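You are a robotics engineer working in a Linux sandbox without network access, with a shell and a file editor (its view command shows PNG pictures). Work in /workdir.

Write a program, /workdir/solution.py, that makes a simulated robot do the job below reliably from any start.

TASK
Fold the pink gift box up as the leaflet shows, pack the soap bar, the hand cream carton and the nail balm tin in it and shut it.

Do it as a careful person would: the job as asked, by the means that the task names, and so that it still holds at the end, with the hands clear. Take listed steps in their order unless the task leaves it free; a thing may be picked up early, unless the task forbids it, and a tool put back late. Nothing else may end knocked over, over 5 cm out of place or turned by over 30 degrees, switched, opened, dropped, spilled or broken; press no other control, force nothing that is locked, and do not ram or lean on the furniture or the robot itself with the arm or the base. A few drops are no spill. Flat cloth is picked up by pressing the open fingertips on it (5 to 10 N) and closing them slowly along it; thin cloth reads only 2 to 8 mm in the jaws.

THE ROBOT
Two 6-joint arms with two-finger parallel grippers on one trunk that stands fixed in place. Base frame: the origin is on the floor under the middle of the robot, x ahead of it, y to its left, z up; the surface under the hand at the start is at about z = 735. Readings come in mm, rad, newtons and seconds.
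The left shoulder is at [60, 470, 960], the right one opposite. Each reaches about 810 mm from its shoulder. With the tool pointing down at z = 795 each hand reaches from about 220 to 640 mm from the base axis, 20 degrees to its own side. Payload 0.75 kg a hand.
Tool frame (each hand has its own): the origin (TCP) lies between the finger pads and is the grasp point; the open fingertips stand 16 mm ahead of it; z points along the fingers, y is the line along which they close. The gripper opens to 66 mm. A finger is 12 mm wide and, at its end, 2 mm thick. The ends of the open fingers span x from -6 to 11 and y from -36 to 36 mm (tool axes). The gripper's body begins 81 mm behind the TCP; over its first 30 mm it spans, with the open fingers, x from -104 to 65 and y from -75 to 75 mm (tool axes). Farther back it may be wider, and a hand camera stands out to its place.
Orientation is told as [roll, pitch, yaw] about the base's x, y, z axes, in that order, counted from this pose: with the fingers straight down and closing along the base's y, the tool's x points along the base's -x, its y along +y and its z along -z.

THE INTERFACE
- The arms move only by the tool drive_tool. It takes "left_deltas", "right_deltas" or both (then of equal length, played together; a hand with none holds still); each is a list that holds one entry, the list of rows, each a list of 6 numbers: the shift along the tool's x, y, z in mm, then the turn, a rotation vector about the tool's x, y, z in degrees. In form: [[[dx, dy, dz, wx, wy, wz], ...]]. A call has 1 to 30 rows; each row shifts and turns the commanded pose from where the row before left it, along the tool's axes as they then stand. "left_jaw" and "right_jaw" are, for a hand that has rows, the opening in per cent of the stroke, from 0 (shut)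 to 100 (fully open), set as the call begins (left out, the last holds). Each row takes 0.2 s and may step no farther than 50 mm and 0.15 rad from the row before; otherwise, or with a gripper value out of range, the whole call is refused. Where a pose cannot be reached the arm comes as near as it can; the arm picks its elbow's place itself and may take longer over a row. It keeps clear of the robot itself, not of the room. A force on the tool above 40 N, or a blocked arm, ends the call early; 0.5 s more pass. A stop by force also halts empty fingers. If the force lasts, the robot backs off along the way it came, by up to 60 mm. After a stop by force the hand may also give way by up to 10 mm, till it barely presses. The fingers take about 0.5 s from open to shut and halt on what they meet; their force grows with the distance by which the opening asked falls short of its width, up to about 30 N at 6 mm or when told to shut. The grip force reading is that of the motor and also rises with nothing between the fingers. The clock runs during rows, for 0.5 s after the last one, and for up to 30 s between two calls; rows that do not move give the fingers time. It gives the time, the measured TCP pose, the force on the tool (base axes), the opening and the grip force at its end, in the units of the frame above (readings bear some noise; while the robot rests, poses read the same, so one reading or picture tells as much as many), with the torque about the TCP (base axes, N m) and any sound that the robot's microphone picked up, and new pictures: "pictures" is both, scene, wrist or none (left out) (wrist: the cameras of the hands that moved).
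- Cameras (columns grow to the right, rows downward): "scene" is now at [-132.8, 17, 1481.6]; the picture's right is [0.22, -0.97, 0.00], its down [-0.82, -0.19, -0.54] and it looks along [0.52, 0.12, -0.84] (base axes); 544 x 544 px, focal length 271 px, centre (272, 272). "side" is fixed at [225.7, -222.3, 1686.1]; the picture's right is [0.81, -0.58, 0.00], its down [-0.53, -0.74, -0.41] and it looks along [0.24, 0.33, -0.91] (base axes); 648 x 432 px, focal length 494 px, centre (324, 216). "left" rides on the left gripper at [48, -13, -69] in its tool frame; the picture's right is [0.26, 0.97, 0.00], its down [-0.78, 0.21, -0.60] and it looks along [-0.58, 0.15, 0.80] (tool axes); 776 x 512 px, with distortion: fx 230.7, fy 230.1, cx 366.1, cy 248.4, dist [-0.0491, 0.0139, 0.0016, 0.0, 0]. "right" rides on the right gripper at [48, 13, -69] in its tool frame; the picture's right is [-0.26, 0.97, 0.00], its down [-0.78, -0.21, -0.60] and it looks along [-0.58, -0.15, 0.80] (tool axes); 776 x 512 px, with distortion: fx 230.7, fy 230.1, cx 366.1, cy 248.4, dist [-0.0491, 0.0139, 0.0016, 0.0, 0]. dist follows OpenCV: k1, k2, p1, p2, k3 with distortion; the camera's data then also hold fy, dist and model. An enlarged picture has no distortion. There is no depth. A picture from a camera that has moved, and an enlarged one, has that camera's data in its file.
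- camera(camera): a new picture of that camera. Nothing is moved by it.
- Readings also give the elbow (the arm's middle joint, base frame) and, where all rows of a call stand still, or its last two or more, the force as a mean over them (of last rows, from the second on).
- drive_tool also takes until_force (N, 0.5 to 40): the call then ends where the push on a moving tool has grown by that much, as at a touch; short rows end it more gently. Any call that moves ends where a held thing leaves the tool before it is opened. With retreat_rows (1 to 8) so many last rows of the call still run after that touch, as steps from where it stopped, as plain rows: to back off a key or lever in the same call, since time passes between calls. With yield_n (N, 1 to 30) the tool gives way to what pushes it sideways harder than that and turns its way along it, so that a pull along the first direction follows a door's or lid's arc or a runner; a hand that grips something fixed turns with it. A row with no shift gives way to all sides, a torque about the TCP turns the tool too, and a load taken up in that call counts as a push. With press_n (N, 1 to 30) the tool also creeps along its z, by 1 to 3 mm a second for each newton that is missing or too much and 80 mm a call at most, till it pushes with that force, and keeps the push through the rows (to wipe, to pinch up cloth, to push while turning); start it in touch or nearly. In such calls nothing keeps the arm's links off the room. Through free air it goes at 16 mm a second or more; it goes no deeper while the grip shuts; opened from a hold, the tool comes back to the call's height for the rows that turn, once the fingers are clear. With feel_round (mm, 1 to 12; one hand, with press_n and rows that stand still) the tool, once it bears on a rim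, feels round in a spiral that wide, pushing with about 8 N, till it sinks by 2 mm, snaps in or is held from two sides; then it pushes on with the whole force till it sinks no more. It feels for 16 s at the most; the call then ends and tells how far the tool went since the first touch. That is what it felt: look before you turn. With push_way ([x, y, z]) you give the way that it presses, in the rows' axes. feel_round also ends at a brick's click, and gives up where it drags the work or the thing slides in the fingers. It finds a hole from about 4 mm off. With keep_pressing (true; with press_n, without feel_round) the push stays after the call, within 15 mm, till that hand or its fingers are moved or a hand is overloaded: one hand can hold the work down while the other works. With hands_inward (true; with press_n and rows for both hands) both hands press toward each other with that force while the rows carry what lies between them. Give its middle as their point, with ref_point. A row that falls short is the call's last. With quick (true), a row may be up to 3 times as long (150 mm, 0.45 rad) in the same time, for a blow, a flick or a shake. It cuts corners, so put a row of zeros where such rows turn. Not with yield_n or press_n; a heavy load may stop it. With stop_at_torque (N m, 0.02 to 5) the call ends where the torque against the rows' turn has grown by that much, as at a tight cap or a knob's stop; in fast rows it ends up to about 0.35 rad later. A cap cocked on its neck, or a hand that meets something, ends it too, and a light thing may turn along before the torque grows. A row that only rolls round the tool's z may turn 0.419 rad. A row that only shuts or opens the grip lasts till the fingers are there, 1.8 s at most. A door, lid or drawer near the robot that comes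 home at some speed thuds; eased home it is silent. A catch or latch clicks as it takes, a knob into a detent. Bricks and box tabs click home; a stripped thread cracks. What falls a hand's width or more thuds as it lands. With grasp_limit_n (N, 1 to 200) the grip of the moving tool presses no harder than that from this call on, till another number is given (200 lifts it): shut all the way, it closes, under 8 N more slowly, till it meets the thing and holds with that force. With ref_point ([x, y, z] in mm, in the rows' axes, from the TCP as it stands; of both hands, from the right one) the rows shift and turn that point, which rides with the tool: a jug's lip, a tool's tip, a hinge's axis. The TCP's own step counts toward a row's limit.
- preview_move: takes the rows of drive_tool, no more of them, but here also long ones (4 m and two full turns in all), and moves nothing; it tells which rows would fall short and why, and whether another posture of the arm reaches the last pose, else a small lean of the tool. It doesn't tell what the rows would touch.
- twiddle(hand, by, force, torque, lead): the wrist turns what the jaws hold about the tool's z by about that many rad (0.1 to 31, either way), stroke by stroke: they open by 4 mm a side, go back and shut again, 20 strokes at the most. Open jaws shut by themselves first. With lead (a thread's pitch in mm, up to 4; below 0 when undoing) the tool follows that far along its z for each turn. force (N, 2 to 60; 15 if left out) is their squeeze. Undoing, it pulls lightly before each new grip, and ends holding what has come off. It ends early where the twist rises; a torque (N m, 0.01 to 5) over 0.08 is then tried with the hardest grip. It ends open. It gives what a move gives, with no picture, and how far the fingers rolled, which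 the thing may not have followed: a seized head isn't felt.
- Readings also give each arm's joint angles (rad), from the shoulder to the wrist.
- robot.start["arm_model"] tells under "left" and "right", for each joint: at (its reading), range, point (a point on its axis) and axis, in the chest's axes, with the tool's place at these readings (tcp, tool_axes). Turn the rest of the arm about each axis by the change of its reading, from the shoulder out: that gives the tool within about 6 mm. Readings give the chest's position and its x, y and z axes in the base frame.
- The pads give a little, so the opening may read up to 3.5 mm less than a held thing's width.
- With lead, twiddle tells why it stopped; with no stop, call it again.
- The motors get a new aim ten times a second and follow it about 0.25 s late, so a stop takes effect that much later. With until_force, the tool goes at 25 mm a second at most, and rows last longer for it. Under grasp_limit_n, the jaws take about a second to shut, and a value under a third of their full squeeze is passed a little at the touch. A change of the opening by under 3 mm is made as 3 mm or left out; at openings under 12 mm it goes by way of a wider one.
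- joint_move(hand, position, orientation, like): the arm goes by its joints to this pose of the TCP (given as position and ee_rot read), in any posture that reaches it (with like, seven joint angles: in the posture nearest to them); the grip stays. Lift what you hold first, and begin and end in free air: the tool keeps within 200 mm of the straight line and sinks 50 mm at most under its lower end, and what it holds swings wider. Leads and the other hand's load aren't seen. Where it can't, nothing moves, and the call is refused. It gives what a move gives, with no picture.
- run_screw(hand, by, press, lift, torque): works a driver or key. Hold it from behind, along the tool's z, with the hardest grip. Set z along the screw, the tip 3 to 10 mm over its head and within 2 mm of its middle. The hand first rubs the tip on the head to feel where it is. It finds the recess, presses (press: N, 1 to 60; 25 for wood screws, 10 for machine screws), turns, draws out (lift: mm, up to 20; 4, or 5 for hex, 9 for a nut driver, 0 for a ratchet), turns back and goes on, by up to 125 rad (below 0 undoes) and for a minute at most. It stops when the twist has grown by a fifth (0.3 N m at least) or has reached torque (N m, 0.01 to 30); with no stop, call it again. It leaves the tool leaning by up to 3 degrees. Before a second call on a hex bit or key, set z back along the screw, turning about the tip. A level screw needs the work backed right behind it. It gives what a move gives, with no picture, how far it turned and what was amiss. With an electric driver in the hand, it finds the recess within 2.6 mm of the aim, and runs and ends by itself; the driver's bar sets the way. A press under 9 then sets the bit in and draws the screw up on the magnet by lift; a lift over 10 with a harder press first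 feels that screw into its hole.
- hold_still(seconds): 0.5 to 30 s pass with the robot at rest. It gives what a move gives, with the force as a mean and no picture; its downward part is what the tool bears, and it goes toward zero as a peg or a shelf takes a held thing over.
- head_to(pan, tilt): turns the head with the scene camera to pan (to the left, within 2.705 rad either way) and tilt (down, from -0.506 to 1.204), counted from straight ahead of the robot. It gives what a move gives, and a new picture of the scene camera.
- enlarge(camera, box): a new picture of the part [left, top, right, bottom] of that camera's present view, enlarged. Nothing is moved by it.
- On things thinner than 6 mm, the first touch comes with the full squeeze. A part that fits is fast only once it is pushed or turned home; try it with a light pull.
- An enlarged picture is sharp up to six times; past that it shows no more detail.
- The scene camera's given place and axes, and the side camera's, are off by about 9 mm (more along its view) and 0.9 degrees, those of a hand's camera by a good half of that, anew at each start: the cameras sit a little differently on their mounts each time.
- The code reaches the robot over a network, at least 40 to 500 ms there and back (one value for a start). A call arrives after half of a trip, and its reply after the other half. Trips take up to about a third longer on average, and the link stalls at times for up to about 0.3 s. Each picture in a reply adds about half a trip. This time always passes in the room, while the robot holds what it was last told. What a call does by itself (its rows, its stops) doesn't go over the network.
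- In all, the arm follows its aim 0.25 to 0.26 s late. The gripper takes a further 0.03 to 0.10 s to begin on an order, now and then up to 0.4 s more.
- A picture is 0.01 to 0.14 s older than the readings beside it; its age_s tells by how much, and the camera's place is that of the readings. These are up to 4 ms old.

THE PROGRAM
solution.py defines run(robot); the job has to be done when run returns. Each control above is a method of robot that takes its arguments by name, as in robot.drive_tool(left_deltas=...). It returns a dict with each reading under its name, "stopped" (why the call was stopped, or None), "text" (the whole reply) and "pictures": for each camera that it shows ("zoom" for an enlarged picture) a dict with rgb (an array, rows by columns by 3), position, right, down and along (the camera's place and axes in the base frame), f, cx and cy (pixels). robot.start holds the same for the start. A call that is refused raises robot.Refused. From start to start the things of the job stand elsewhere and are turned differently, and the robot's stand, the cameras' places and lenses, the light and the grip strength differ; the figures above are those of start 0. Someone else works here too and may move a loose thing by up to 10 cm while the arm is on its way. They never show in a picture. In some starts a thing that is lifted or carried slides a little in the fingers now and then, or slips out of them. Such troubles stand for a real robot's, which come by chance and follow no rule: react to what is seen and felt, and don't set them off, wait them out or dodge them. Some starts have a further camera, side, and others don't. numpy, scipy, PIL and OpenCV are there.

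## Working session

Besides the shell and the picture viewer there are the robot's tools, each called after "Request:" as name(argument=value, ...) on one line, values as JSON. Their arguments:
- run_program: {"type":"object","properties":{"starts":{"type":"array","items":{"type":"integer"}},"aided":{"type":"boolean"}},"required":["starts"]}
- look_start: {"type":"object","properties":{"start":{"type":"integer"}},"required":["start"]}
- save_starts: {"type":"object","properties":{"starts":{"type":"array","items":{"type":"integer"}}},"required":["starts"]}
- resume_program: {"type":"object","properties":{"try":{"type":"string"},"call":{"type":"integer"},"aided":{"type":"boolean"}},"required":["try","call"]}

Start 0 reads:
clock: 0.0
left_position: [386.8, 154.1, 965.3]
left_ee_rot: [0.009, 0.014, -0.003]
left_wrist_force: [-0.6, 0.2, 0.3]
left_wrist_torque: [0.01, 0.03, 0.0]
left_finger_gap: 66.0
left_gripper_force: 0.0
left_joint angles: [0.768, 0.365, 0.0, 1.388, 0.003, 1.407, 0.763]
left_elbow: [177.1, 357.0, 1219.1]
right_position: [373.9, -184.0, 1004.8]
right_ee_rot: [-0.012, 0.013, 0.005]
right_wrist_force: [-0.6, -0.7, -0.8]
right_wrist_torque: [-0.01, 0.01, -0.04]
right_finger_gap: 66.0
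right_gripper_force: 0.0
right_joint angles: [0.74, 0.243, 0.0, 1.436, 0.0, 1.48, 0.735]
right_elbow: [155.9, -382.1, 1236.9]
chest position: [0.1, -0.0, 960.0]
chest axes: [[1.0, 0.0002, 0.0], [-0.0002, 1.0, 0.0], [0.0, 0.0, 1.0]]
head pan, tilt: [0.225, 1.005]
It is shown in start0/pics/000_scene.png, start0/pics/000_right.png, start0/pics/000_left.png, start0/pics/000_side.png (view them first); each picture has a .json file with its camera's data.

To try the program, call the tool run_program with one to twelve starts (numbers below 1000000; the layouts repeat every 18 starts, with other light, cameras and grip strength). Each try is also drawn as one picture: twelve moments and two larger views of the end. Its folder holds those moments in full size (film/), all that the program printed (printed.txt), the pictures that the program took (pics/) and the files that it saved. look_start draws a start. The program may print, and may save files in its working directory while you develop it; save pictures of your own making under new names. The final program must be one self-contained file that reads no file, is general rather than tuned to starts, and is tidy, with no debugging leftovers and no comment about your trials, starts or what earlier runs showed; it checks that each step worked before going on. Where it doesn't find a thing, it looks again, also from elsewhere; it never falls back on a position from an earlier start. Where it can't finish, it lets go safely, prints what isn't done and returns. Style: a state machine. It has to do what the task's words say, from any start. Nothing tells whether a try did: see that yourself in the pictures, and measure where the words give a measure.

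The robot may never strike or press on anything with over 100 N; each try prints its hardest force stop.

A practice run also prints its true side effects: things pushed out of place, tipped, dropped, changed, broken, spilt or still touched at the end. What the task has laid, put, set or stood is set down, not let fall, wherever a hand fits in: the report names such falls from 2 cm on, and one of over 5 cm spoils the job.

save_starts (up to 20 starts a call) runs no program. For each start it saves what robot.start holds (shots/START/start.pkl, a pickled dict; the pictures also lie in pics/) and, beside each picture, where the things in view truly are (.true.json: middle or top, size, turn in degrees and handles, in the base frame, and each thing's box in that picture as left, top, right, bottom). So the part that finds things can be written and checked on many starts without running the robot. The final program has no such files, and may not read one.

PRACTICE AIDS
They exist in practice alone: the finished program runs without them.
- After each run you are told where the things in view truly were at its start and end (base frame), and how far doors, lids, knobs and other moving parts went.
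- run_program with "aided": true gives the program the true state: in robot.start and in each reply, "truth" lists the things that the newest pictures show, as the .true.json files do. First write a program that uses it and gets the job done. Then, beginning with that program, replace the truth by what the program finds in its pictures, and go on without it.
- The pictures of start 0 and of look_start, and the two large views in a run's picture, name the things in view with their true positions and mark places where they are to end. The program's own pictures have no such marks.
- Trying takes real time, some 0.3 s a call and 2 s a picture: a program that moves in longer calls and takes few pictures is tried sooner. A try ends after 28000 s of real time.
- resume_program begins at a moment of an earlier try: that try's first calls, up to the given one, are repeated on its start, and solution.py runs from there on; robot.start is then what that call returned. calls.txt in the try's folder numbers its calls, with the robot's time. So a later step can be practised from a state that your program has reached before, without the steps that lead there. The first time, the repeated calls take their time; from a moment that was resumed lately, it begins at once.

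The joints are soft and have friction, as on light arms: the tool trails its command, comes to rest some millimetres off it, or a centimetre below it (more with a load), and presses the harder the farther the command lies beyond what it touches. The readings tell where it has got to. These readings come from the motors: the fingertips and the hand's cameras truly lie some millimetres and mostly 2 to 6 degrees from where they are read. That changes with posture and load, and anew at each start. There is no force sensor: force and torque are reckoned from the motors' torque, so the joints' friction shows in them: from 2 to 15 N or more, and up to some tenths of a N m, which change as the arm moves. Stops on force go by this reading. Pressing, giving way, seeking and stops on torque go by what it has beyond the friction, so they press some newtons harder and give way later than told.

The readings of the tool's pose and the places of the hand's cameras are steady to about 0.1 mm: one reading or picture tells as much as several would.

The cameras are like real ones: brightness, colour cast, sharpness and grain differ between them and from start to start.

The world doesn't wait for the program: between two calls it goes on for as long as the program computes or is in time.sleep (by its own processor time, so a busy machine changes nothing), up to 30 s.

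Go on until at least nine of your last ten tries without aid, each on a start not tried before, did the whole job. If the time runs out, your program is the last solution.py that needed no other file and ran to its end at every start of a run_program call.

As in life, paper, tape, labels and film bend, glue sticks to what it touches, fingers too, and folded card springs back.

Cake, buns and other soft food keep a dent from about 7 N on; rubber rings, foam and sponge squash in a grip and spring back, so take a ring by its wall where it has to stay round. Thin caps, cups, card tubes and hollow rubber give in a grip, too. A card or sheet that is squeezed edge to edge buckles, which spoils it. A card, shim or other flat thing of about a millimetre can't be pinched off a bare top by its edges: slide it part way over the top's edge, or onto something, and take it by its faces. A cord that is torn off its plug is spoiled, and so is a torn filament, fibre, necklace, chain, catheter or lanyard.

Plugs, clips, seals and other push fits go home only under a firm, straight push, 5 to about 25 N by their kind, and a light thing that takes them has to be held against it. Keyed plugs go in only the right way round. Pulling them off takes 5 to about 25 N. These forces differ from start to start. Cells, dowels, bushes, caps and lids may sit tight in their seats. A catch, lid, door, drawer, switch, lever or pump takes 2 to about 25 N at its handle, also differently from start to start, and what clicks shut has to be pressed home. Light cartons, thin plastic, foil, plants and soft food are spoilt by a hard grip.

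```bash
cd /workdir; ls -laR . | head -50; cat start0/pics/*.json; nproc; free -g; python3 -c "import cv2, scipy, numpy; print(cv2.__version__, scipy.__version__, numpy.__version__)"; python3 --version
```

```text
.:
total 16
drwxr-xr-x  4 agent agent 4096 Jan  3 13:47 .
drwxr-xr-x 22 root  root  4096 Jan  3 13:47 ..
drwxr-xr-x  2 agent agent 4096 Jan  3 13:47 pics
drwxr-xr-x  3 agent agent 4096 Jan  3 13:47 start0

./pics:
total 8
drwxr-xr-x 2 agent agent 4096 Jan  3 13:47 .
drwxr-xr-x 4 agent agent 4096 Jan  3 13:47 ..

./start0:
total 12
drwxr-xr-x 3 agent agent 4096 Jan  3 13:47 .
drwxr-xr-x 4 agent agent 4096 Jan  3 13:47 ..
drwxr-xr-x 2 agent agent 4096 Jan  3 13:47 pics

./start0/pics:
total 1964
drwxr-xr-x 2 agent agent   4096 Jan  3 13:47 .
drwxr-xr-x 3 agent agent   4096 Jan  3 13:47 ..
-rw-r--r-- 1 agent agent    271 Jan  1  1970 000_left.json
-rw-r--r-- 1 agent agent 524788 Jan  1  1970 000_left.png
-rw-r--r-- 1 agent agent    270 Jan  1  1970 000_right.json
-rw-r--r-- 1 agent agent 504680 Jan  1  1970 000_right.png
-rw-r--r-- 1 agent agent    196 Jan  1  1970 000_scene.json
-rw-r--r-- 1 agent agent 497300 Jan  1  1970 000_scene.png
-rw-r--r-- 1 agent agent    197 Jan  1  1970 000_side.json
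-rw-r--r-- 1 agent agent 450276 Jan  1  1970 000_side.png
{"position": [340.7, 140.8, 1034.7], "right": [-0.2532, 0.9673, 0.0108], "down": [0.7841, 0.1987, 0.5879], "along": [0.5666, 0.1573, -0.8089], "f": 230.7, "cx": 366.1, "cy": 248.4, "fy": 230.1, "dist": [-0.0491, 0.0139, 0.0016, 0.0, 0], "model": "radial", "age_s": 0.051}{"position": [326.8, -171.0, 1075.3], "right": [0.251, 0.9679, -0.0167], "down": [0.784, -0.1932, 0.59], "along": [0.5678, -0.1611, -0.8073], "f": 230.7, "cx": 366.1, "cy": 248.4, "fy": 230.1, "dist": [-0.0491, 0.0139, 0.0016, 0.0, 0], "model": "radial", "age_s": 0.055}{"position": [-132.8, 17.0, 1481.6], "right": [0.2235, -0.9747, 0.0], "down": [-0.8233, -0.1888, -0.5353], "along": [0.5218, 0.1197, -0.8446], "f": 270.8, "cx": 272.0, "cy": 272.0, "age_s": 0.041}{"position": [225.7, -222.3, 1686.1], "right": [0.8145, -0.5801, 0.0], "down": [-0.5295, -0.7435, -0.4083], "along": [0.2369, 0.3326, -0.9128], "f": 494.3, "cx": 324.0, "cy": 216.0, "age_s": 0.096}2
               total        used        free      shared  buff/cache   available
Mem:               3           0           3           0           0           3
Swap:              0           0           0
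4.12.0 1.16.1 2.3.5
Python 3.13.15
```

View /workdir/start0/pics/000_scene.png

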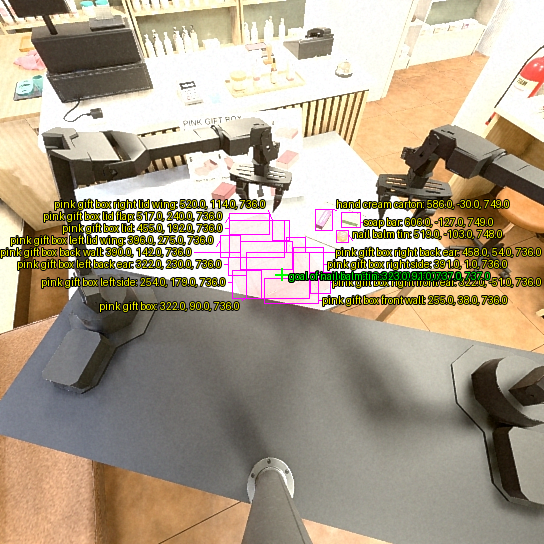

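View /workdir/start0/pics/000_right.png

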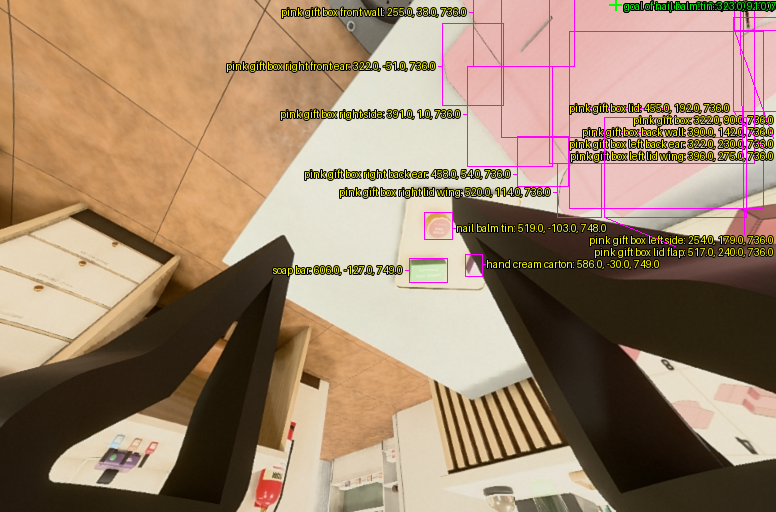

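View /workdir/start0/pics/000_left.png

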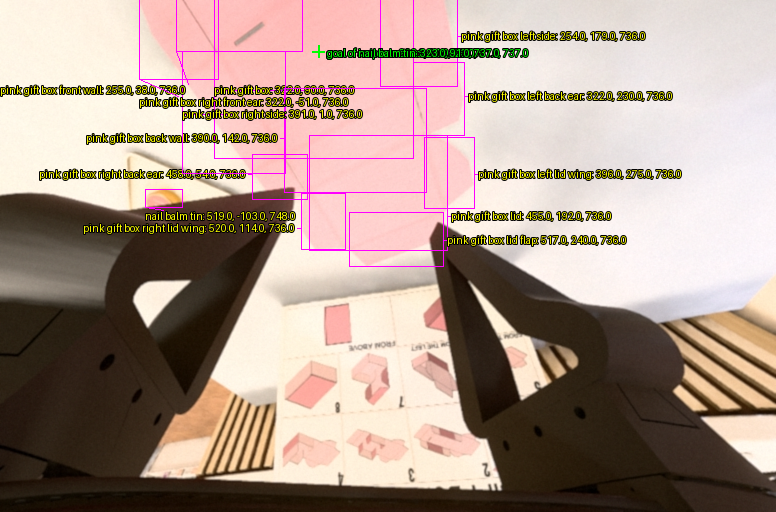

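View /workdir/start0/pics/000_side.png

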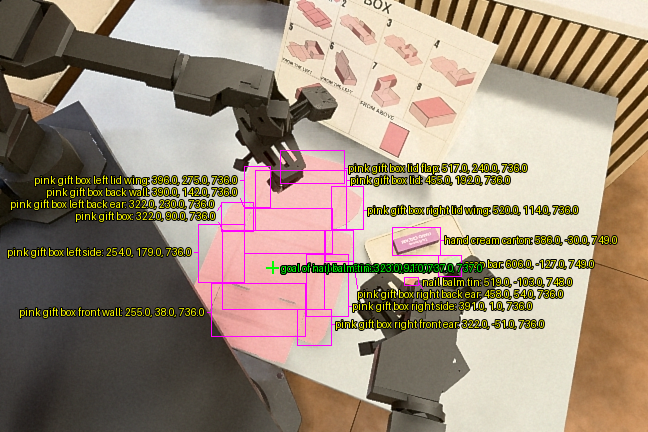

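Request:
save_starts(starts=[0,1,2,3,4,5,6,7,8,9,10,11,12,13,14,15,16,17])

```text
shots/0: start.pkl, pics/000_scene.true.json, pics/000_right.true.json, pics/000_left.true.json, pics/000_side.true.json
shots/1: start.pkl, pics/000_scene.true.json, pics/000_right.true.json, pics/000_left.true.json, pics/000_side.true.json
shots/2: start.pkl, pics/000_scene.true.json, pics/000_right.true.json, pics/000_left.true.json, pics/000_side.true.json
shots/3: start.pkl, pics/000_scene.true.json, pics/000_right.true.json, pics/000_left.true.json, pics/000_side.true.json
shots/4: start.pkl, pics/000_scene.true.json, pics/000_right.true.json, pics/000_left.true.json, pics/000_side.true.json
shots/5: start.pkl, pics/000_scene.true.json, pics/000_right.true.json, pics/000_left.true.json, pics/000_side.true.json
shots/6: start.pkl, pics/000_scene.true.json, pics/000_right.true.json, pics/000_left.true.json, pics/000_side.true.json
shots/7: start.pkl, pics/000_scene.true.json, pics/000_right.true.json, pics/000_left.true.json, pics/000_side.true.json
shots/8: start.pkl, pics/000_scene.true.json, pics/000_right.true.json, pics/000_left.true.json, pics/000_side.true.json
shots/9: start.pkl, pics/000_scene.true.json, pics/000_right.true.json, pics/000_left.true.json, pics/000_side.true.json
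shots/10: start.pkl, pics/000_scene.true.json, pics/000_right.true.json, pics/000_left.true.json, pics/000_side.true.json
shots/11: start.pkl, pics/000_scene.true.json, pics/000_right.true.json, pics/000_left.true.json, pics/000_side.true.json
shots/12: start.pkl, pics/000_scene.true.json, pics/000_right.true.json, pics/000_left.true.json, pics/000_side.true.json
shots/13: start.pkl, pics/000_scene.true.json, pics/000_right.true.json, pics/000_left.true.json, pics/000_side.true.json
shots/14: start.pkl, pics/000_scene.true.json, pics/000_right.true.json, pics/000_left.true.json, pics/000_side.true.json
shots/15: start.pkl, pics/000_scene.true.json, pics/000_right.true.json, pics/000_left.true.json, pics/000_side.true.json
shots/16: start.pkl, pics/000_scene.true.json, pics/000_right.true.json, pics/000_left.true.json, pics/000_side.true.json
shots/17: start.pkl, pics/000_scene.true.json, pics/000_right.true.json, pics/000_left.true.json, pics/000_side.true.json
```

```bash
cd /workdir; ls shots/0 shots/0/pics; cat shots/0/pics/000_side.true.json; python3 -c "
import pickle
s=pickle.load(open('shots/0/start.pkl','rb'))
for k,v in s.items():
    if k=='pictures':
        for c,p in v.items(): print(c,{a:(b if a!='rgb' else b.shape) for a,b in p.items()})
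    else: print(k,':',v)
"
```

```text
shots/0:
pics
start.pkl

shots/0/pics:
000_left.json
000_left.png
000_left.true.json
000_right.json
000_right.png
000_right.true.json
000_scene.json
000_scene.png
000_scene.true.json
000_side.json
000_side.png
000_side.true.json
{"time_s": 0.0, "things": [{"name": "pink gift box", "centre": [322.0, 90.0, 736.0], "size": [172.0, 119.0, 2.0], "yaw": -52.0, "tilt": 0, "foot_top_z": [735.0, 737.0], "box": [222, 230, 324, 309]}, {"name": "soap bar", "centre": [606.0, -127.0, 749.0], "size": [62.0, 40.0, 20.0], "yaw": 80.0, "tilt": 0, "foot_top_z": [739.0, 759.0], "box": [438, 255, 461, 276]}, {"name": "pink gift box inside", "top": [323.0, 91.0, 737.0], "size": [146.0, 86.0], "yaw": -52.0}, {"name": "hand cream carton", "centre": [586.0, -30.0, 749.0], "size": [90.0, 28.0, 20.0], "yaw": 162.0, "tilt": 0, "foot_top_z": [739.0, 759.0], "box": [392, 227, 440, 255]}, {"name": "nail balm tin", "centre": [519.0, -103.0, 748.0], "size": [40.0, 40.0, 18.0], "yaw": 74.0, "tilt": 0, "foot_top_z": [739.0, 757.0], "box": [404, 277, 418, 285]}, {"name": "pink gift box back wall", "centre": [390.0, 142.0, 736.0], "moves": "turns", "axis": [0.61, -0.79, 0.0], "pivot": [370.0, 127.0, 736.0], "now": -0.0, "shut_open": [90.0, 0.0], "box": [244, 208, 332, 253]}, {"name": "pink gift box lid", "centre": [455.0, 192.0, 736.0], "moves": "turns", "axis": [0.61, -0.79, 0.0], "pivot": [411.0, 158.0, 736.0], "now": -0.0, "shut_open": [90.0, 0.0], "box": [255, 170, 346, 230]}, {"name": "pink gift box left back ear", "centre": [322.0, 230.0, 736.0], "handles": [[345.0, 235.0, 736.0]], "moves": "turns", "axis": [0.61, -0.79, 0.0], "pivot": [299.0, 214.0, 736.0], "now": 0.0, "shut_open": [90.0, 0.0], "box": [221, 202, 253, 231]}, {"name": "pink gift box left lid wing",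 "centre": [396.0, 275.0, 736.0], "handles": [[395.0, 297.0, 736.0]], "moves": "turns", "axis": [0.79, 0.61, 0.0], "pivot": [405.0, 258.0, 736.0], "now": 0.0, "shut_open": [90.0, 0.0], "box": [244, 166, 270, 207]}, {"name": "pink gift box right back ear", "centre": [458.0, 54.0, 736.0], "handles": [[472.0, 70.0, 736.0]], "moves": "turns", "axis": [0.61, -0.79, 0.0], "pivot": [436.0, 36.0, 736.0], "now": 0.0, "shut_open": [90.0, 0.0], "box": [325, 230, 353, 261]}, {"name": "pink gift box left side", "centre": [254.0, 179.0, 736.0], "moves": "turns", "axis": [0.79, 0.61, 0.0], "pivot": [270.0, 158.0, 736.0], "now": -0.0, "shut_open": [90.0, 0.0], "box": [198, 224, 244, 282]}, {"name": "pink gift box right lid wing", "centre": [520.0, 114.0, 736.0], "handles": [[541.0, 108.0, 736.0]], "moves": "turns", "axis": [-0.79, -0.61, 0.0], "pivot": [506.0, 127.0, 736.0], "now": 0.0, "shut_open": [90.0, 0.0], "box": [331, 186, 363, 229]}, {"name": "pink gift box right side", "centre": [391.0, 1.0, 736.0], "moves": "turns", "axis": [-0.79, -0.61, 0.0], "pivot": [375.0, 22.0, 736.0], "now": -0.0, "shut_open": [90.0, 0.0], "box": [306, 254, 348, 316]}, {"name": "pink gift box lid flap", "centre": [517.0, 240.0, 736.0], "handles": [[529.0, 249.0, 736.0]], "moves": "turns", "axis": [0.61, -0.79, 0.0], "pivot": [500.0, 227.0, 736.0], "now": -0.0, "shut_open": [90.0, 0.0], "box": [280, 150, 344, 183]}, {"name": "pink gift box front wall", "centre": [255.0, 38.0, 736.0], "moves": "turns", "axis": [-0.61, 0.79, 0.0], "pivot": [275.0, 54.0, 736.0], "now": -0.0, "shut_open": [90.0, 0.0], "box": [211, 283, 305, 336]}, {"name": "pink gift box right front ear", "centre": [322.0, -51.0, 736.0], "handles": [[302.0, -62.0, 736.0]], "moves": "turns", "axis": [-0.61, 0.79, 0.0], "pivot": [346.0, -34.0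, 736.0], "now": -0.0, "shut_open": [90.0, 0.0], "box": [297, 309, 331, 345]}]}stopped : None
text : clock: 0.0
left_position: [386.8, 154.1, 965.3]
left_ee_rot: [0.009, 0.014, -0.003]
left_wrist_force: [-0.6, 0.2, 0.3]
left_wrist_torque: [0.01, 0.03, 0.0]
left_finger_gap: 66.0
left_gripper_force: 0.0
left_joint angles: [0.768, 0.365, 0.0, 1.388, 0.003, 1.407, 0.763]
left_elbow: [177.1, 357.0, 1219.1]
right_position: [373.9, -184.0, 1004.8]
right_ee_rot: [-0.012, 0.013, 0.005]
right_wrist_force: [-0.6, -0.7, -0.8]
right_wrist_torque: [-0.01, 0.01, -0.04]
right_finger_gap: 66.0
right_gripper_force: 0.0
right_joint angles: [0.74, 0.243, 0.0, 1.436, 0.0, 1.48, 0.735]
right_elbow: [155.9, -382.1, 1236.9]
chest position: [0.1, -0.0, 960.0]
chest axes: [[1.0, 0.0002, 0.0], [-0.0002, 1.0, 0.0], [0.0, 0.0, 1.0]]
head pan, tilt: [0.225, 1.005]
clock : 0.0
left_position : [386.8, 154.1, 965.3]
left_ee_rot : [0.009, 0.014, -0.003]
left_wrist_force : [-0.6, 0.2, 0.3]
left_wrist_torque : [0.01, 0.03, 0.0]
left_finger_gap : 66.0
left_gripper_force : 0.0
left_joint angles : [0.768, 0.365, 0.0, 1.388, 0.003, 1.407, 0.763]
left_elbow : [177.1, 357.0, 1219.1]
right_position : [373.9, -184.0, 1004.8]
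right_ee_rot : [-0.012, 0.013, 0.005]
right_wrist_force : [-0.6, -0.7, -0.8]
right_wrist_torque : [-0.01, 0.01, -0.04]
right_finger_gap : 66.0
right_gripper_force : 0.0
right_joint angles : [0.74, 0.243, 0.0, 1.436, 0.0, 1.48, 0.735]
right_elbow : [155.9, -382.1, 1236.9]
chest position : [0.1, -0.0, 960.0]
chest axes : [[1.0, 0.0002, 0.0], [-0.0002, 1.0, 0.0], [0.0, 0.0, 1.0]]
head pan, tilt : [0.225, 1.005]
scene {'position': array([-132.8,   17. , 1481.6]), 'right': array([ 0.2235, -0.9747,  0.    ]), 'down': array([-0.8233, -0.1888, -0.5353]), 'along': array([ 0.5218,  0.1197, -0.8446]), 'f': 270.8, 'cx': 272.0, 'cy': 272.0, 'age_s': 0.041, 'rgb': (544, 544, 3)}
right {'position': array([ 326.8, -171. , 1075.3]), 'right': array([ 0.251 ,  0.9679, -0.0167]), 'down': array([ 0.784 , -0.1932,  0.59  ]), 'along': array([ 0.5678, -0.1611, -0.8073]), 'f': 230.7, 'cx': 366.1, 'cy': 248.4, 'fy': 230.1, 'dist': array([-0.0491,  0.0139,  0.0016,  0.    ,  0.    ]), 'model': 'radial', 'age_s': 0.055, 'rgb': (512, 776, 3)}
left {'position': array([ 340.7,  140.8, 1034.7]), 'right': array([-0.2532,  0.9673,  0.0108]), 'down': array([0.7841, 0.1987, 0.5879]), 'along': array([ 0.5666,  0.1573, -0.8089]), 'f': 230.7, 'cx': 366.1, 'cy': 248.4, 'fy': 230.1, 'dist': array([-0.0491,  0.0139,  0.0016,  0.    ,  0.    ]), 'model': 'radial', 'age_s': 0.051, 'rgb': (512, 776, 3)}
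side {'position': array([ 225.7, -222.3, 1686.1]), 'right': array([ 0.8145, -0.5801,  0.    ]), 'down': array([-0.5295, -0.7435, -0.4083]), 'along': array([ 0.2369,  0.3326, -0.9128]), 'f': 494.3, 'cx': 324.0, 'cy': 216.0, 'age_s': 0.096, 'rgb': (432, 648, 3)}
arm_model : {'left': {'at': [0.76742, 0.36512, 0.0, 1.38684, 0.00367, 1.40621, 0.76253], 'range': [[-3.05433, 3.05433], [-1.81514, 1.22173], [0.0, 0.0], [0.03491, 3.10669], [-3.05433, 3.05433], [-1.8326, 2.19911], [-3.05433, 3.05433]], 'point': [[60.0, 470.0, -48.0], [60.0, 470.0, 0.0], [60.0, 470.0, 0.0], [177.1, 357.0, 259.0], [318.7, 220.4, 222.9], [389.5, 152.1, 204.9], [388.0, 153.1, 100.2]], 'axis': [[0.0, 0.0, -1.0], [0.6943, 0.7197, 0.0], [0.0, 0.0, 0.0], [0.6943, 0.7197, 0.0], [-0.7079, 0.6829, 0.1801], [0.6938, 0.7202, -0.0036], [0.0144, -0.0088, 0.9999]], 'slides': [False, False, False, False, False, False, False], 'tcp': [386.7, 153.9, 5.2], 'tool_axes': [[-0.9999, 0.0033, 0.0136], [0.0034, 1.0, 0.0088], [-0.0136, 0.0088, -0.9999]]}, 'right': {'at': [0.7395, 0.24243, 0.0, 1.43676, -0.00017, 1.48091, 0.73426], 'range': [[-3.05433, 3.05433], [-1.81514, 1.22173], [0.0, 0.0], [0.03491, 3.10669], [-3.05433, 3.05433], [-1.8326, 2.19911], [-3.05433, 3.05433]], 'point': [[60.0, -470.0, -48.1], [60.0, -470.0, 0.0], [60.0, -470.0, 0.0], [155.9, -382.5, 276.9], [302.8, -248.5, 255.3], [376.3, -181.5, 244.5], [374.9, -182.8, 139.8]], 'axis': [[0.0, 0.0, 1.0], [-0.6739, 0.7389, 0.0], [0.0, 0.0, 0.0], [-0.6739, 0.7389, 0.0], [0.7345, 0.6699, -0.1082], [-0.6739, 0.7388, -0.0002], [-0.0135, -0.0126, -0.9998]], 'slides': [False, False, False, False, False, False, False], 'tcp': [373.7, -184.0, 44.8], 'tool_axes': [[-0.9999, -0.0044, 0.0127], [-0.0045, 0.9999, -0.0125], [-0.0127, -0.0126, -0.9998]]}}
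```

View /workdir/shots/0/pics/000_side.png

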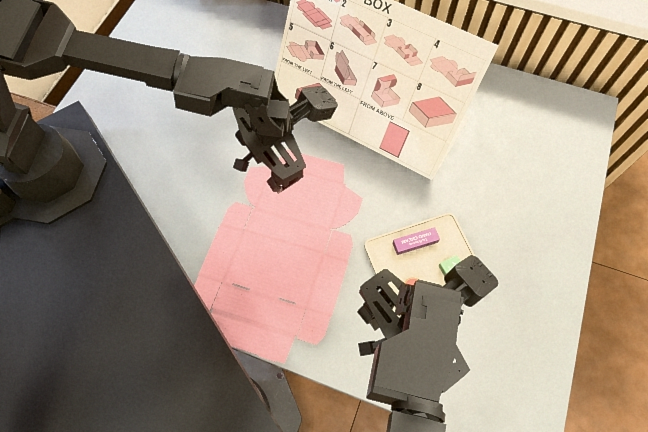

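```bash
cd /workdir; mkdir -p tmp; python3 -c "
import cv2, numpy as np, json, glob
ims=[cv2.resize(cv2.imread(f'shots/{i}/pics/000_side.png'),(486,324),interpolation=cv2.INTER_AREA) for i in range(18)]
for i,im in enumerate(ims): cv2.putText(im,str(i),(5,25),0,0.9,(0,0,255),2)
cv2.imwrite('tmp/m0.png',np.vstack([np.hstack(ims[r*3:r*3+3]) for r in range(3)]))
cv2.imwrite('tmp/m1.png',np.vstack([np.hstack(ims[9+r*3:9+r*3+3]) for r in range(3)]))
for i in range(18):
    T={}
    for f in glob.glob(f'shots/{i}/pics/*.true.json'):
        for t in json.load(open(f))['things']: T[t['name']]=t
    print(i, len(T))
    for n in ['pink gift box','soap bar','hand cream carton','nail balm tin']:
        t=T.get(n)
        if t: print('   ',n,t['centre'],t['size'],t['yaw'])
    b=T['pink gift box']; l=T['pink gift box lid']
    print('    lid dir',np.degrees(np.arctan2(l['centre'][1]-b['centre'][1],l['centre'][0]-b['centre'][0])).round(1), [n for n in T if 'pink' not in n])
"
```

```text
0 16
    pink gift box [322.0, 90.0, 736.0] [172.0, 119.0, 2.0] -52.0
    soap bar [606.0, -127.0, 749.0] [62.0, 40.0, 20.0] 80.0
    hand cream carton [586.0, -30.0, 749.0] [90.0, 28.0, 20.0] 162.0
    nail balm tin [519.0, -103.0, 748.0] [40.0, 40.0, 18.0] 74.0
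    lid dir 37.5 ['soap bar', 'hand cream carton', 'nail balm tin']
1 16
    pink gift box [359.0, 99.0, 736.0] [172.0, 119.0, 2.0] -65.0
    soap bar [534.0, -245.0, 749.0] [62.0, 40.0, 20.0] -14.0
    hand cream carton [632.0, -233.0, 749.0] [90.0, 28.0, 20.0] 68.0
    nail balm tin [565.0, -161.0, 748.0] [40.0, 40.0, 18.0] -20.0
    lid dir 25.0 ['soap bar', 'hand cream carton', 'nail balm tin']
2 16
    pink gift box [312.0, 28.0, 736.0] [172.0, 119.0, 2.0] -80.0
    soap bar [482.0, -274.0, 749.0] [62.0, 40.0, 20.0] 122.0
    hand cream carton [402.0, -215.0, 749.0] [90.0, 28.0, 20.0] -156.0
    nail balm tin [401.0, -314.0, 748.0] [40.0, 40.0, 18.0] 116.0
    lid dir 10.3 ['soap bar', 'hand cream carton', 'nail balm tin']
3 16
    pink gift box [337.0, 20.0, 736.0] [172.0, 119.0, 2.0] -51.0
    soap bar [641.0, -215.0, 749.0] [62.0, 40.0, 20.0] 122.0
    hand cream carton [562.0, -156.0, 749.0] [90.0, 28.0, 20.0] -156.0
    nail balm tin [561.0, -255.0, 748.0] [40.0, 40.0, 18.0] 116.0
    lid dir 38.4 ['soap bar', 'hand cream carton', 'nail balm tin']
4 16
    pink gift box [326.0, 67.0, 736.0] [172.0, 119.0, 2.0] -54.0
    soap bar [514.0, -48.0, 750.0] [62.0, 40.0, 20.0] -150.0
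    hand cream carton [452.0, -125.0, 750.0] [90.0, 28.0, 20.0] -68.0
    nail balm tin [551.0, -129.0, 749.0] [40.0, 40.0, 18.0] -156.0
    lid dir 35.8 ['soap bar', 'hand cream carton', 'nail balm tin']
5 16
    pink gift box [344.0, 34.0, 736.0] [172.0, 119.0, 2.0] -71.0
    soap bar [568.0, -235.0, 749.0] [62.0, 40.0, 20.0] 152.0
    hand cream carton [470.0, -223.0, 749.0] [90.0, 28.0, 20.0] -126.0
    nail balm tin [517.0, -309.0, 748.0] [40.0, 40.0, 18.0] 146.0Traceback (most recent call last):
  File "<string>", line 15, in <module>
    b=T['pink gift box']; l=T['pink gift box lid']
                            ~^^^^^^^^^^^^^^^^^^^^^
KeyError: 'pink gift box lid'
```

View /workdir/tmp/m0.png

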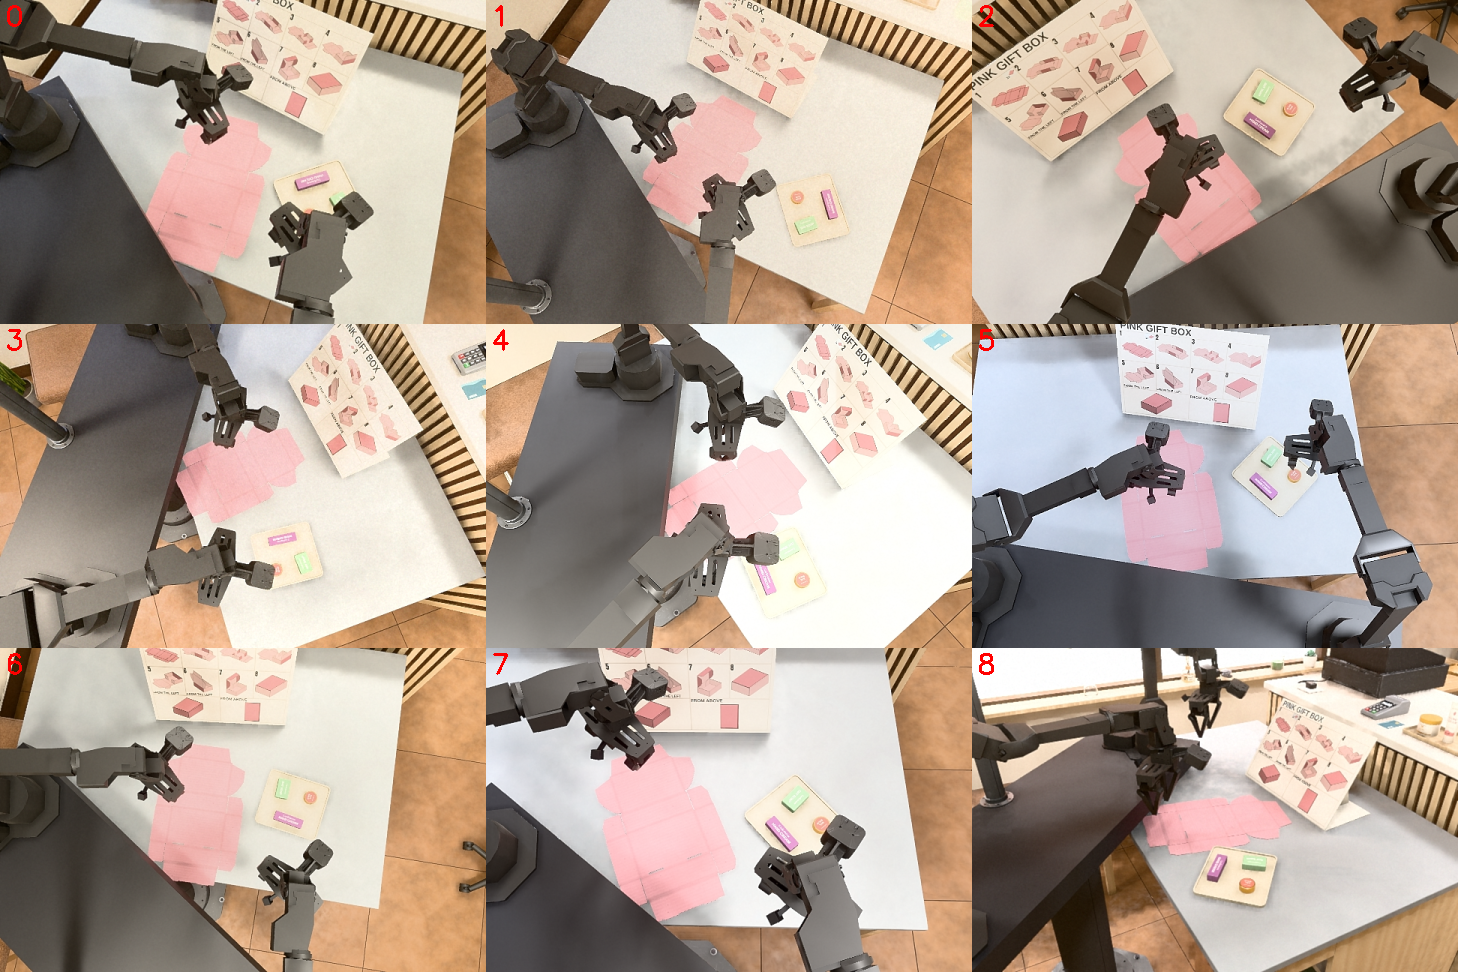

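View /workdir/tmp/m1.png

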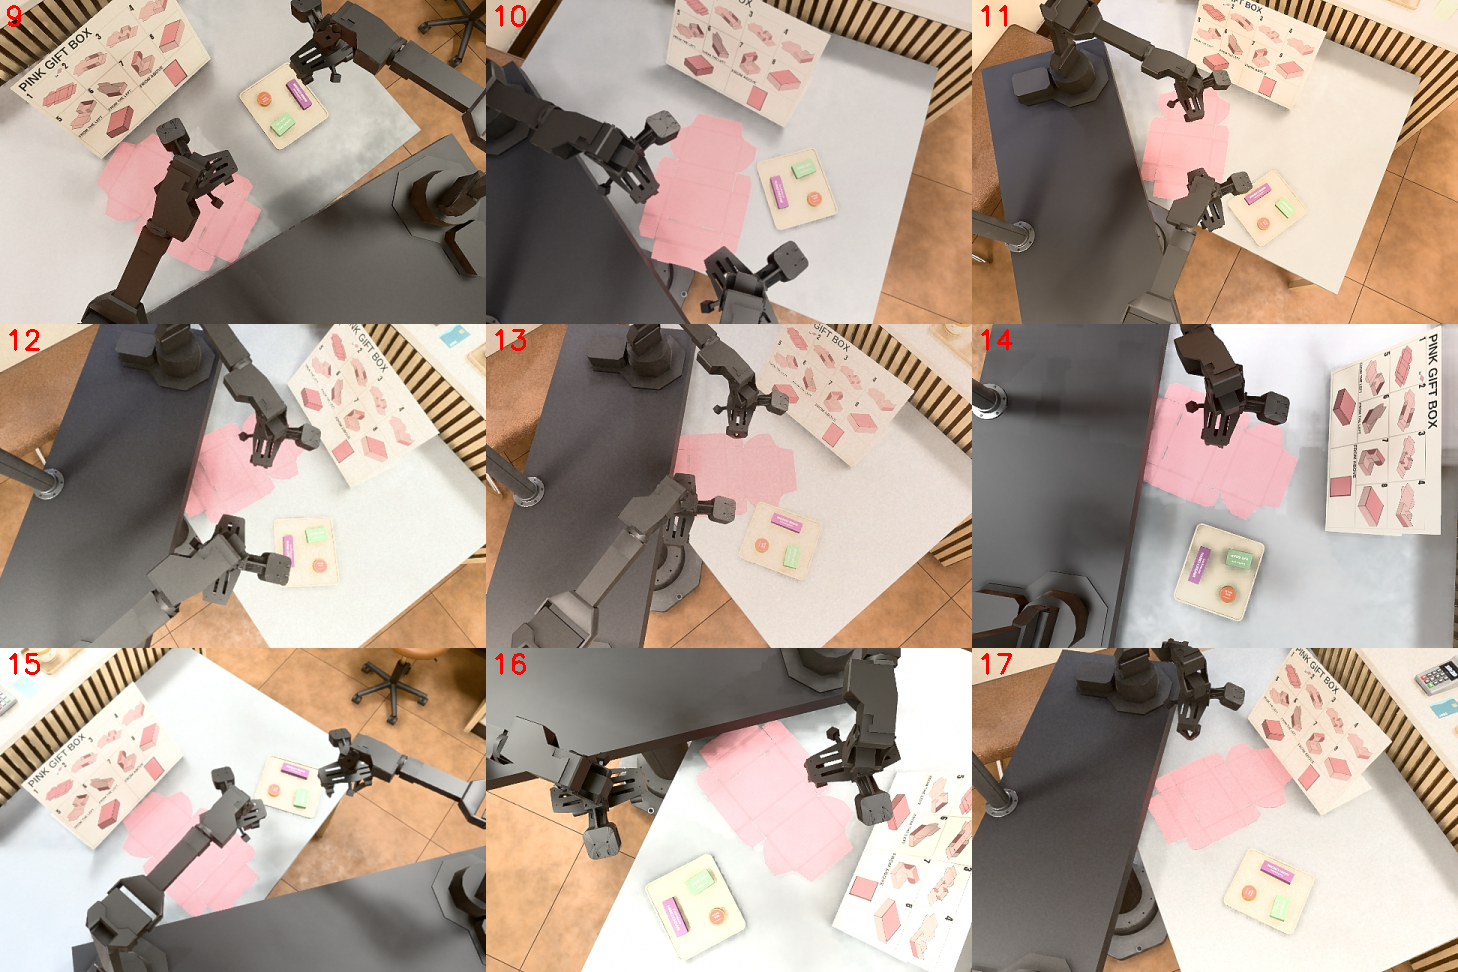

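```bash
cd /workdir; cat > tmp/truth.py <<'E'
import json,glob,pickle,numpy as np
def truth(i):
    T={}
    for f in sorted(glob.glob(f'/workdir/shots/{i}/pics/*.true.json')):
        for t in json.load(open(f))['things']: T[t['name']]=t
    return T
def start(i): return pickle.load(open(f'/workdir/shots/{i}/start.pkl','rb'))
E
python3 -c "
import sys; sys.path.insert(0,'tmp')
from truth import *
names=set()
for i in range(18):
    T=truth(i); s=start(i)
    b=T['pink gift box']
    print(i,b['centre'],b['size'],b['yaw'], [ (T[n]['centre'],T[n]['yaw']) for n in ['soap bar','hand cream carton','nail balm tin']], list(s['pictures']), s['chest position'])
    a=np.radians(b['yaw']); R=np.array([[np.cos(a),-np.sin(a),0],[np.sin(a),np.cos(a),0],[0,0,1]])
    for n,t in T.items():
        if n not in names and 'pivot' in t:
            names.add(n)
            L=lambda p:(R.T@(np.array(p)-b['centre'])).round(0)
            print('      ',n,'c',L(t['centre']),'piv',L(t['pivot']),'ax',(R.T@t['axis']).round(2),[L(h) for h in t.get('handles',[])],t['shut_open'])
"
```

```text
0 [322.0, 90.0, 736.0] [172.0, 119.0, 2.0] -52.0 [([606.0, -127.0, 749.0], 80.0), ([586.0, -30.0, 749.0], 162.0), ([519.0, -103.0, 748.0], 74.0)] ['scene', 'right', 'left', 'side'] [0.1, -0.0, 960.0]
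       pink gift box back wall c [ 1. 86.  0.] piv [ 0. 61.  0.] ax [ 1.   -0.01  0.  ] [] [90.0, 0.0]
       pink gift box lid c [  2. 168.   0.] piv [  1. 112.   0.] ax [ 1.   -0.01  0.  ] [] [90.0, 0.0]
       pink gift box left back ear c [-110.   86.    0.] piv [-112.   58.    0.] ax [ 1.   -0.01  0.  ] [array([-100.,  107.,    0.])] [90.0, 0.0]
       pink gift box left lid wing c [-100.  172.    0.] piv [-81. 169.   0.] ax [0.01 1.   0.  ] [array([-118.,  185.,    0.])] [90.0, 0.0]
       pink gift box right back ear c [112.  85.   0.] piv [113.  57.   0.] ax [ 1.   -0.01  0.  ] [array([108., 106.,   0.])] [90.0, 0.0]
       pink gift box left side c [-112.    1.    0.] piv [-86.   1.   0.] ax [0.01 1.   0.  ] [] [90.0, 0.0]
       pink gift box right lid wing c [103. 171.   0.] piv [ 84. 168.   0.] ax [-0.01 -1.    0.  ] [array([121., 184.,   0.])] [90.0, 0.0]
       pink gift box right side c [113.  -0.   0.] piv [86. -0.  0.] ax [-0.01 -1.    0.  ] [] [90.0, 0.0]
       pink gift box lid flap c [  2. 246.   0.] piv [  2. 225.   0.] ax [ 1.   -0.01  0.  ] [array([  2., 261.,   0.])] [90.0, 0.0]
       pink gift box front wall c [ -0. -85.   0.] piv [ -1. -59.   0.] ax [-1.    0.01  0.  ] [] [90.0, 0.0]
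       pink gift box right front ear c [111. -87.   0.] piv [112. -57.   0.] ax [-1.    0.01  0.  ] [array([ 107., -109.,    0.])] [90.0, 0.0]
1 [359.0, 99.0, 736.0] [172.0, 119.0, 2.0] -65.0 [([534.0, -245.0, 749.0], -14.0), ([632.0, -233.0, 749.0], 68.0), ([565.0, -161.0, 748.0], -20.0)] ['scene', 'right', 'left', 'side'] [-0.0, -0.0, 959.9]
       pink gift box wall top c [  -0. -114.    0.] piv [  -0. -111.    0.] ax [-1.  0.  0.] [] [90.0, 0.0]
       pink gift box inner wall c [  -0. -142.    0.] piv [   0. -116.    0.] ax [-1.  0.  0.] [array([  -1., -160.,    0.])] [90.0, 0.0]
       pink gift box left front ear c [-112.  -86.    0.] piv [-113.  -57.    0.] ax [-1.  0.  0.] [array([-101., -108.,    0.])] [90.0, 0.0]
2 [312.0, 28.0, 736.0] [172.0, 119.0, 2.0] -80.0 [([482.0, -274.0, 749.0], 122.0), ([402.0, -215.0, 749.0], -156.0), ([401.0, -314.0, 748.0], 116.0)] ['scene', 'right', 'left', 'side'] [0.1, -0.0, 960.1]
3 [337.0, 20.0, 736.0] [172.0, 119.0, 2.0] -51.0 [([641.0, -215.0, 749.0], 122.0), ([562.0, -156.0, 749.0], -156.0), ([561.0, -255.0, 748.0], 116.0)] ['scene', 'right', 'left', 'side'] [0.0, 0.2, 960.0]
4 [326.0, 67.0, 736.0] [172.0, 119.0, 2.0] -54.0 [([514.0, -48.0, 750.0], -150.0), ([452.0, -125.0, 750.0], -68.0), ([551.0, -129.0, 749.0], -156.0)] ['scene', 'right', 'left', 'side'] [-0.1, -0.0, 960.0]
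5 [344.0, 34.0, 736.0] [172.0, 119.0, 2.0] -71.0 [([568.0, -235.0, 749.0], 152.0), ([470.0, -223.0, 749.0], -126.0), ([517.0, -309.0, 748.0], 146.0)] ['scene', 'right', 'left', 'side'] [-0.0, -0.0, 960.1]
6 [333.0, 71.0, 736.0] [172.0, 119.0, 2.0] -55.0 [([610.0, -45.0, 749.0], -149.0), ([549.0, -123.0, 749.0], -67.0), ([648.0, -127.0, 748.0], -155.0)] ['scene', 'right', 'left', 'side'] [-0.1, 0.0, 960.0]
7 [329.0, 217.0, 736.0] [172.0, 119.0, 2.0] -31.0 [([606.0, 38.0, 749.0], 174.0), ([510.0, 13.0, 749.0], -104.0), ([587.0, -50.0, 748.0], 168.0)] ['scene', 'right', 'left', 'side'] [-0.2, -0.1, 959.9]
8 [326.0, 227.0, 736.0] [172.0, 119.0, 2.0] -55.0 [([534.0, 81.0, 750.0], -170.0), ([449.0, 29.0, 750.0], -88.0), ([540.0, -9.0, 749.0], -176.0)] ['scene', 'right', 'left', 'side'] [0.1, 0.1, 960.1]
9 [354.0, 65.0, 736.0] [172.0, 119.0, 2.0] -58.0 [([428.0, -264.0, 749.0], -79.0), ([480.0, -347.0, 749.0], 3.0), ([518.0, -256.0, 748.0], -85.0)] ['scene', 'right', 'left', 'side'] [0.1, 0.2, 960.0]
10 [360.0, -26.0, 736.0] [172.0, 119.0, 2.0] -50.0 [([662.0, -126.0, 749.0], 165.0), ([564.0, -137.0, 749.0], -113.0), ([630.0, -210.0, 748.0], 159.0)] ['scene', 'right', 'left', 'side'] [-0.1, 0.3, 960.0]
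11 [337.0, 142.0, 736.0] [172.0, 119.0, 2.0] -26.0 [([591.0, -142.0, 749.0], 114.0), ([521.0, -73.0, 749.0], -164.0), ([506.0, -171.0, 748.0], 108.0)] ['scene', 'right', 'left', 'side'] [-0.0, -0.1, 959.9]
12 [261.0, 170.0, 736.0] [172.0, 119.0, 2.0] -49.0 [([578.0, 22.0, 749.0], -160.0), ([503.0, -43.0, 749.0], -78.0), ([599.0, -66.0, 748.0], -166.0)] ['scene', 'right', 'left', 'side'] [0.0, 0.1, 960.1]
13 [274.0, 149.0, 736.0] [172.0, 119.0, 2.0] -81.0 [([547.0, -80.0, 750.0], 82.0), ([526.0, 16.0, 751.0], 164.0), ([460.0, -58.0, 749.0], 76.0)] ['scene', 'right', 'left', 'side'] [0.1, 0.1, 960.0]
14 [280.0, -8.0, 736.0] [172.0, 119.0, 2.0] -104.0 [([442.0, -280.0, 749.0], 176.0), ([348.0, -310.0, 749.0], -102.0), ([427.0, -369.0, 748.0], 170.0)] ['scene', 'right', 'left', 'side'] [0.1, 0.0, 960.0]
15 [360.0, 236.0, 736.0] [172.0, 119.0, 2.0] -55.0 [([477.0, -120.0, 749.0], -26.0), ([575.0, -129.0, 749.0], 56.0), ([524.0, -44.0, 748.0], -32.0)] ['scene', 'right', 'left', 'side'] [-0.0, 0.2, 960.1]
16 [316.0, 256.0, 736.0] [172.0, 119.0, 2.0] -66.0 [([522.0, 39.0, 749.0], -71.0), ([585.0, -36.0, 749.0], 11.0), ([609.0, 59.0, 748.0], -77.0)] ['scene', 'right', 'left', 'side'] [-0.1, 0.0, 959.8]
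17 [334.0, 167.0, 736.0] [172.0, 119.0, 2.0] -51.0 [([587.0, -135.0, 749.0], 80.0), ([569.0, -38.0, 749.0], 162.0), ([501.0, -110.0, 748.0], 74.0)] ['scene', 'right', 'left', 'side'] [0.0, 0.1, 960.1]
```

```bash
cd /workdir; cat > solution.py <<'E'
import numpy as np, cv2
def run(robot):
    r=robot.drive_tool(left_deltas=[[[0,20,-0,0,0,0]]*10], right_deltas=[[[0,-10,0,0,0,0]]*10], pictures="both")
    print(r['text'])
    r=robot.head_to(pan=0.3,tilt=0.7)
    print(r['text'])
    r=robot.camera(camera='side')
    for b in ([270,0,510,160],[270,0,390,80],[370,0,490,80],[270,40,390,120],[350,50,470,130],[350,100,470,180]):
        r=robot.enlarge(camera='side',box=b)
    print(r['text'])
    for b in ([190,140,400,280],[170,240,380,380]):
        r=robot.enlarge(camera='side',box=b)
    r=robot.enlarge(camera='scene',box=[200,180,360,340])
    print(r['text'])
E
```

```text
(no output)
```

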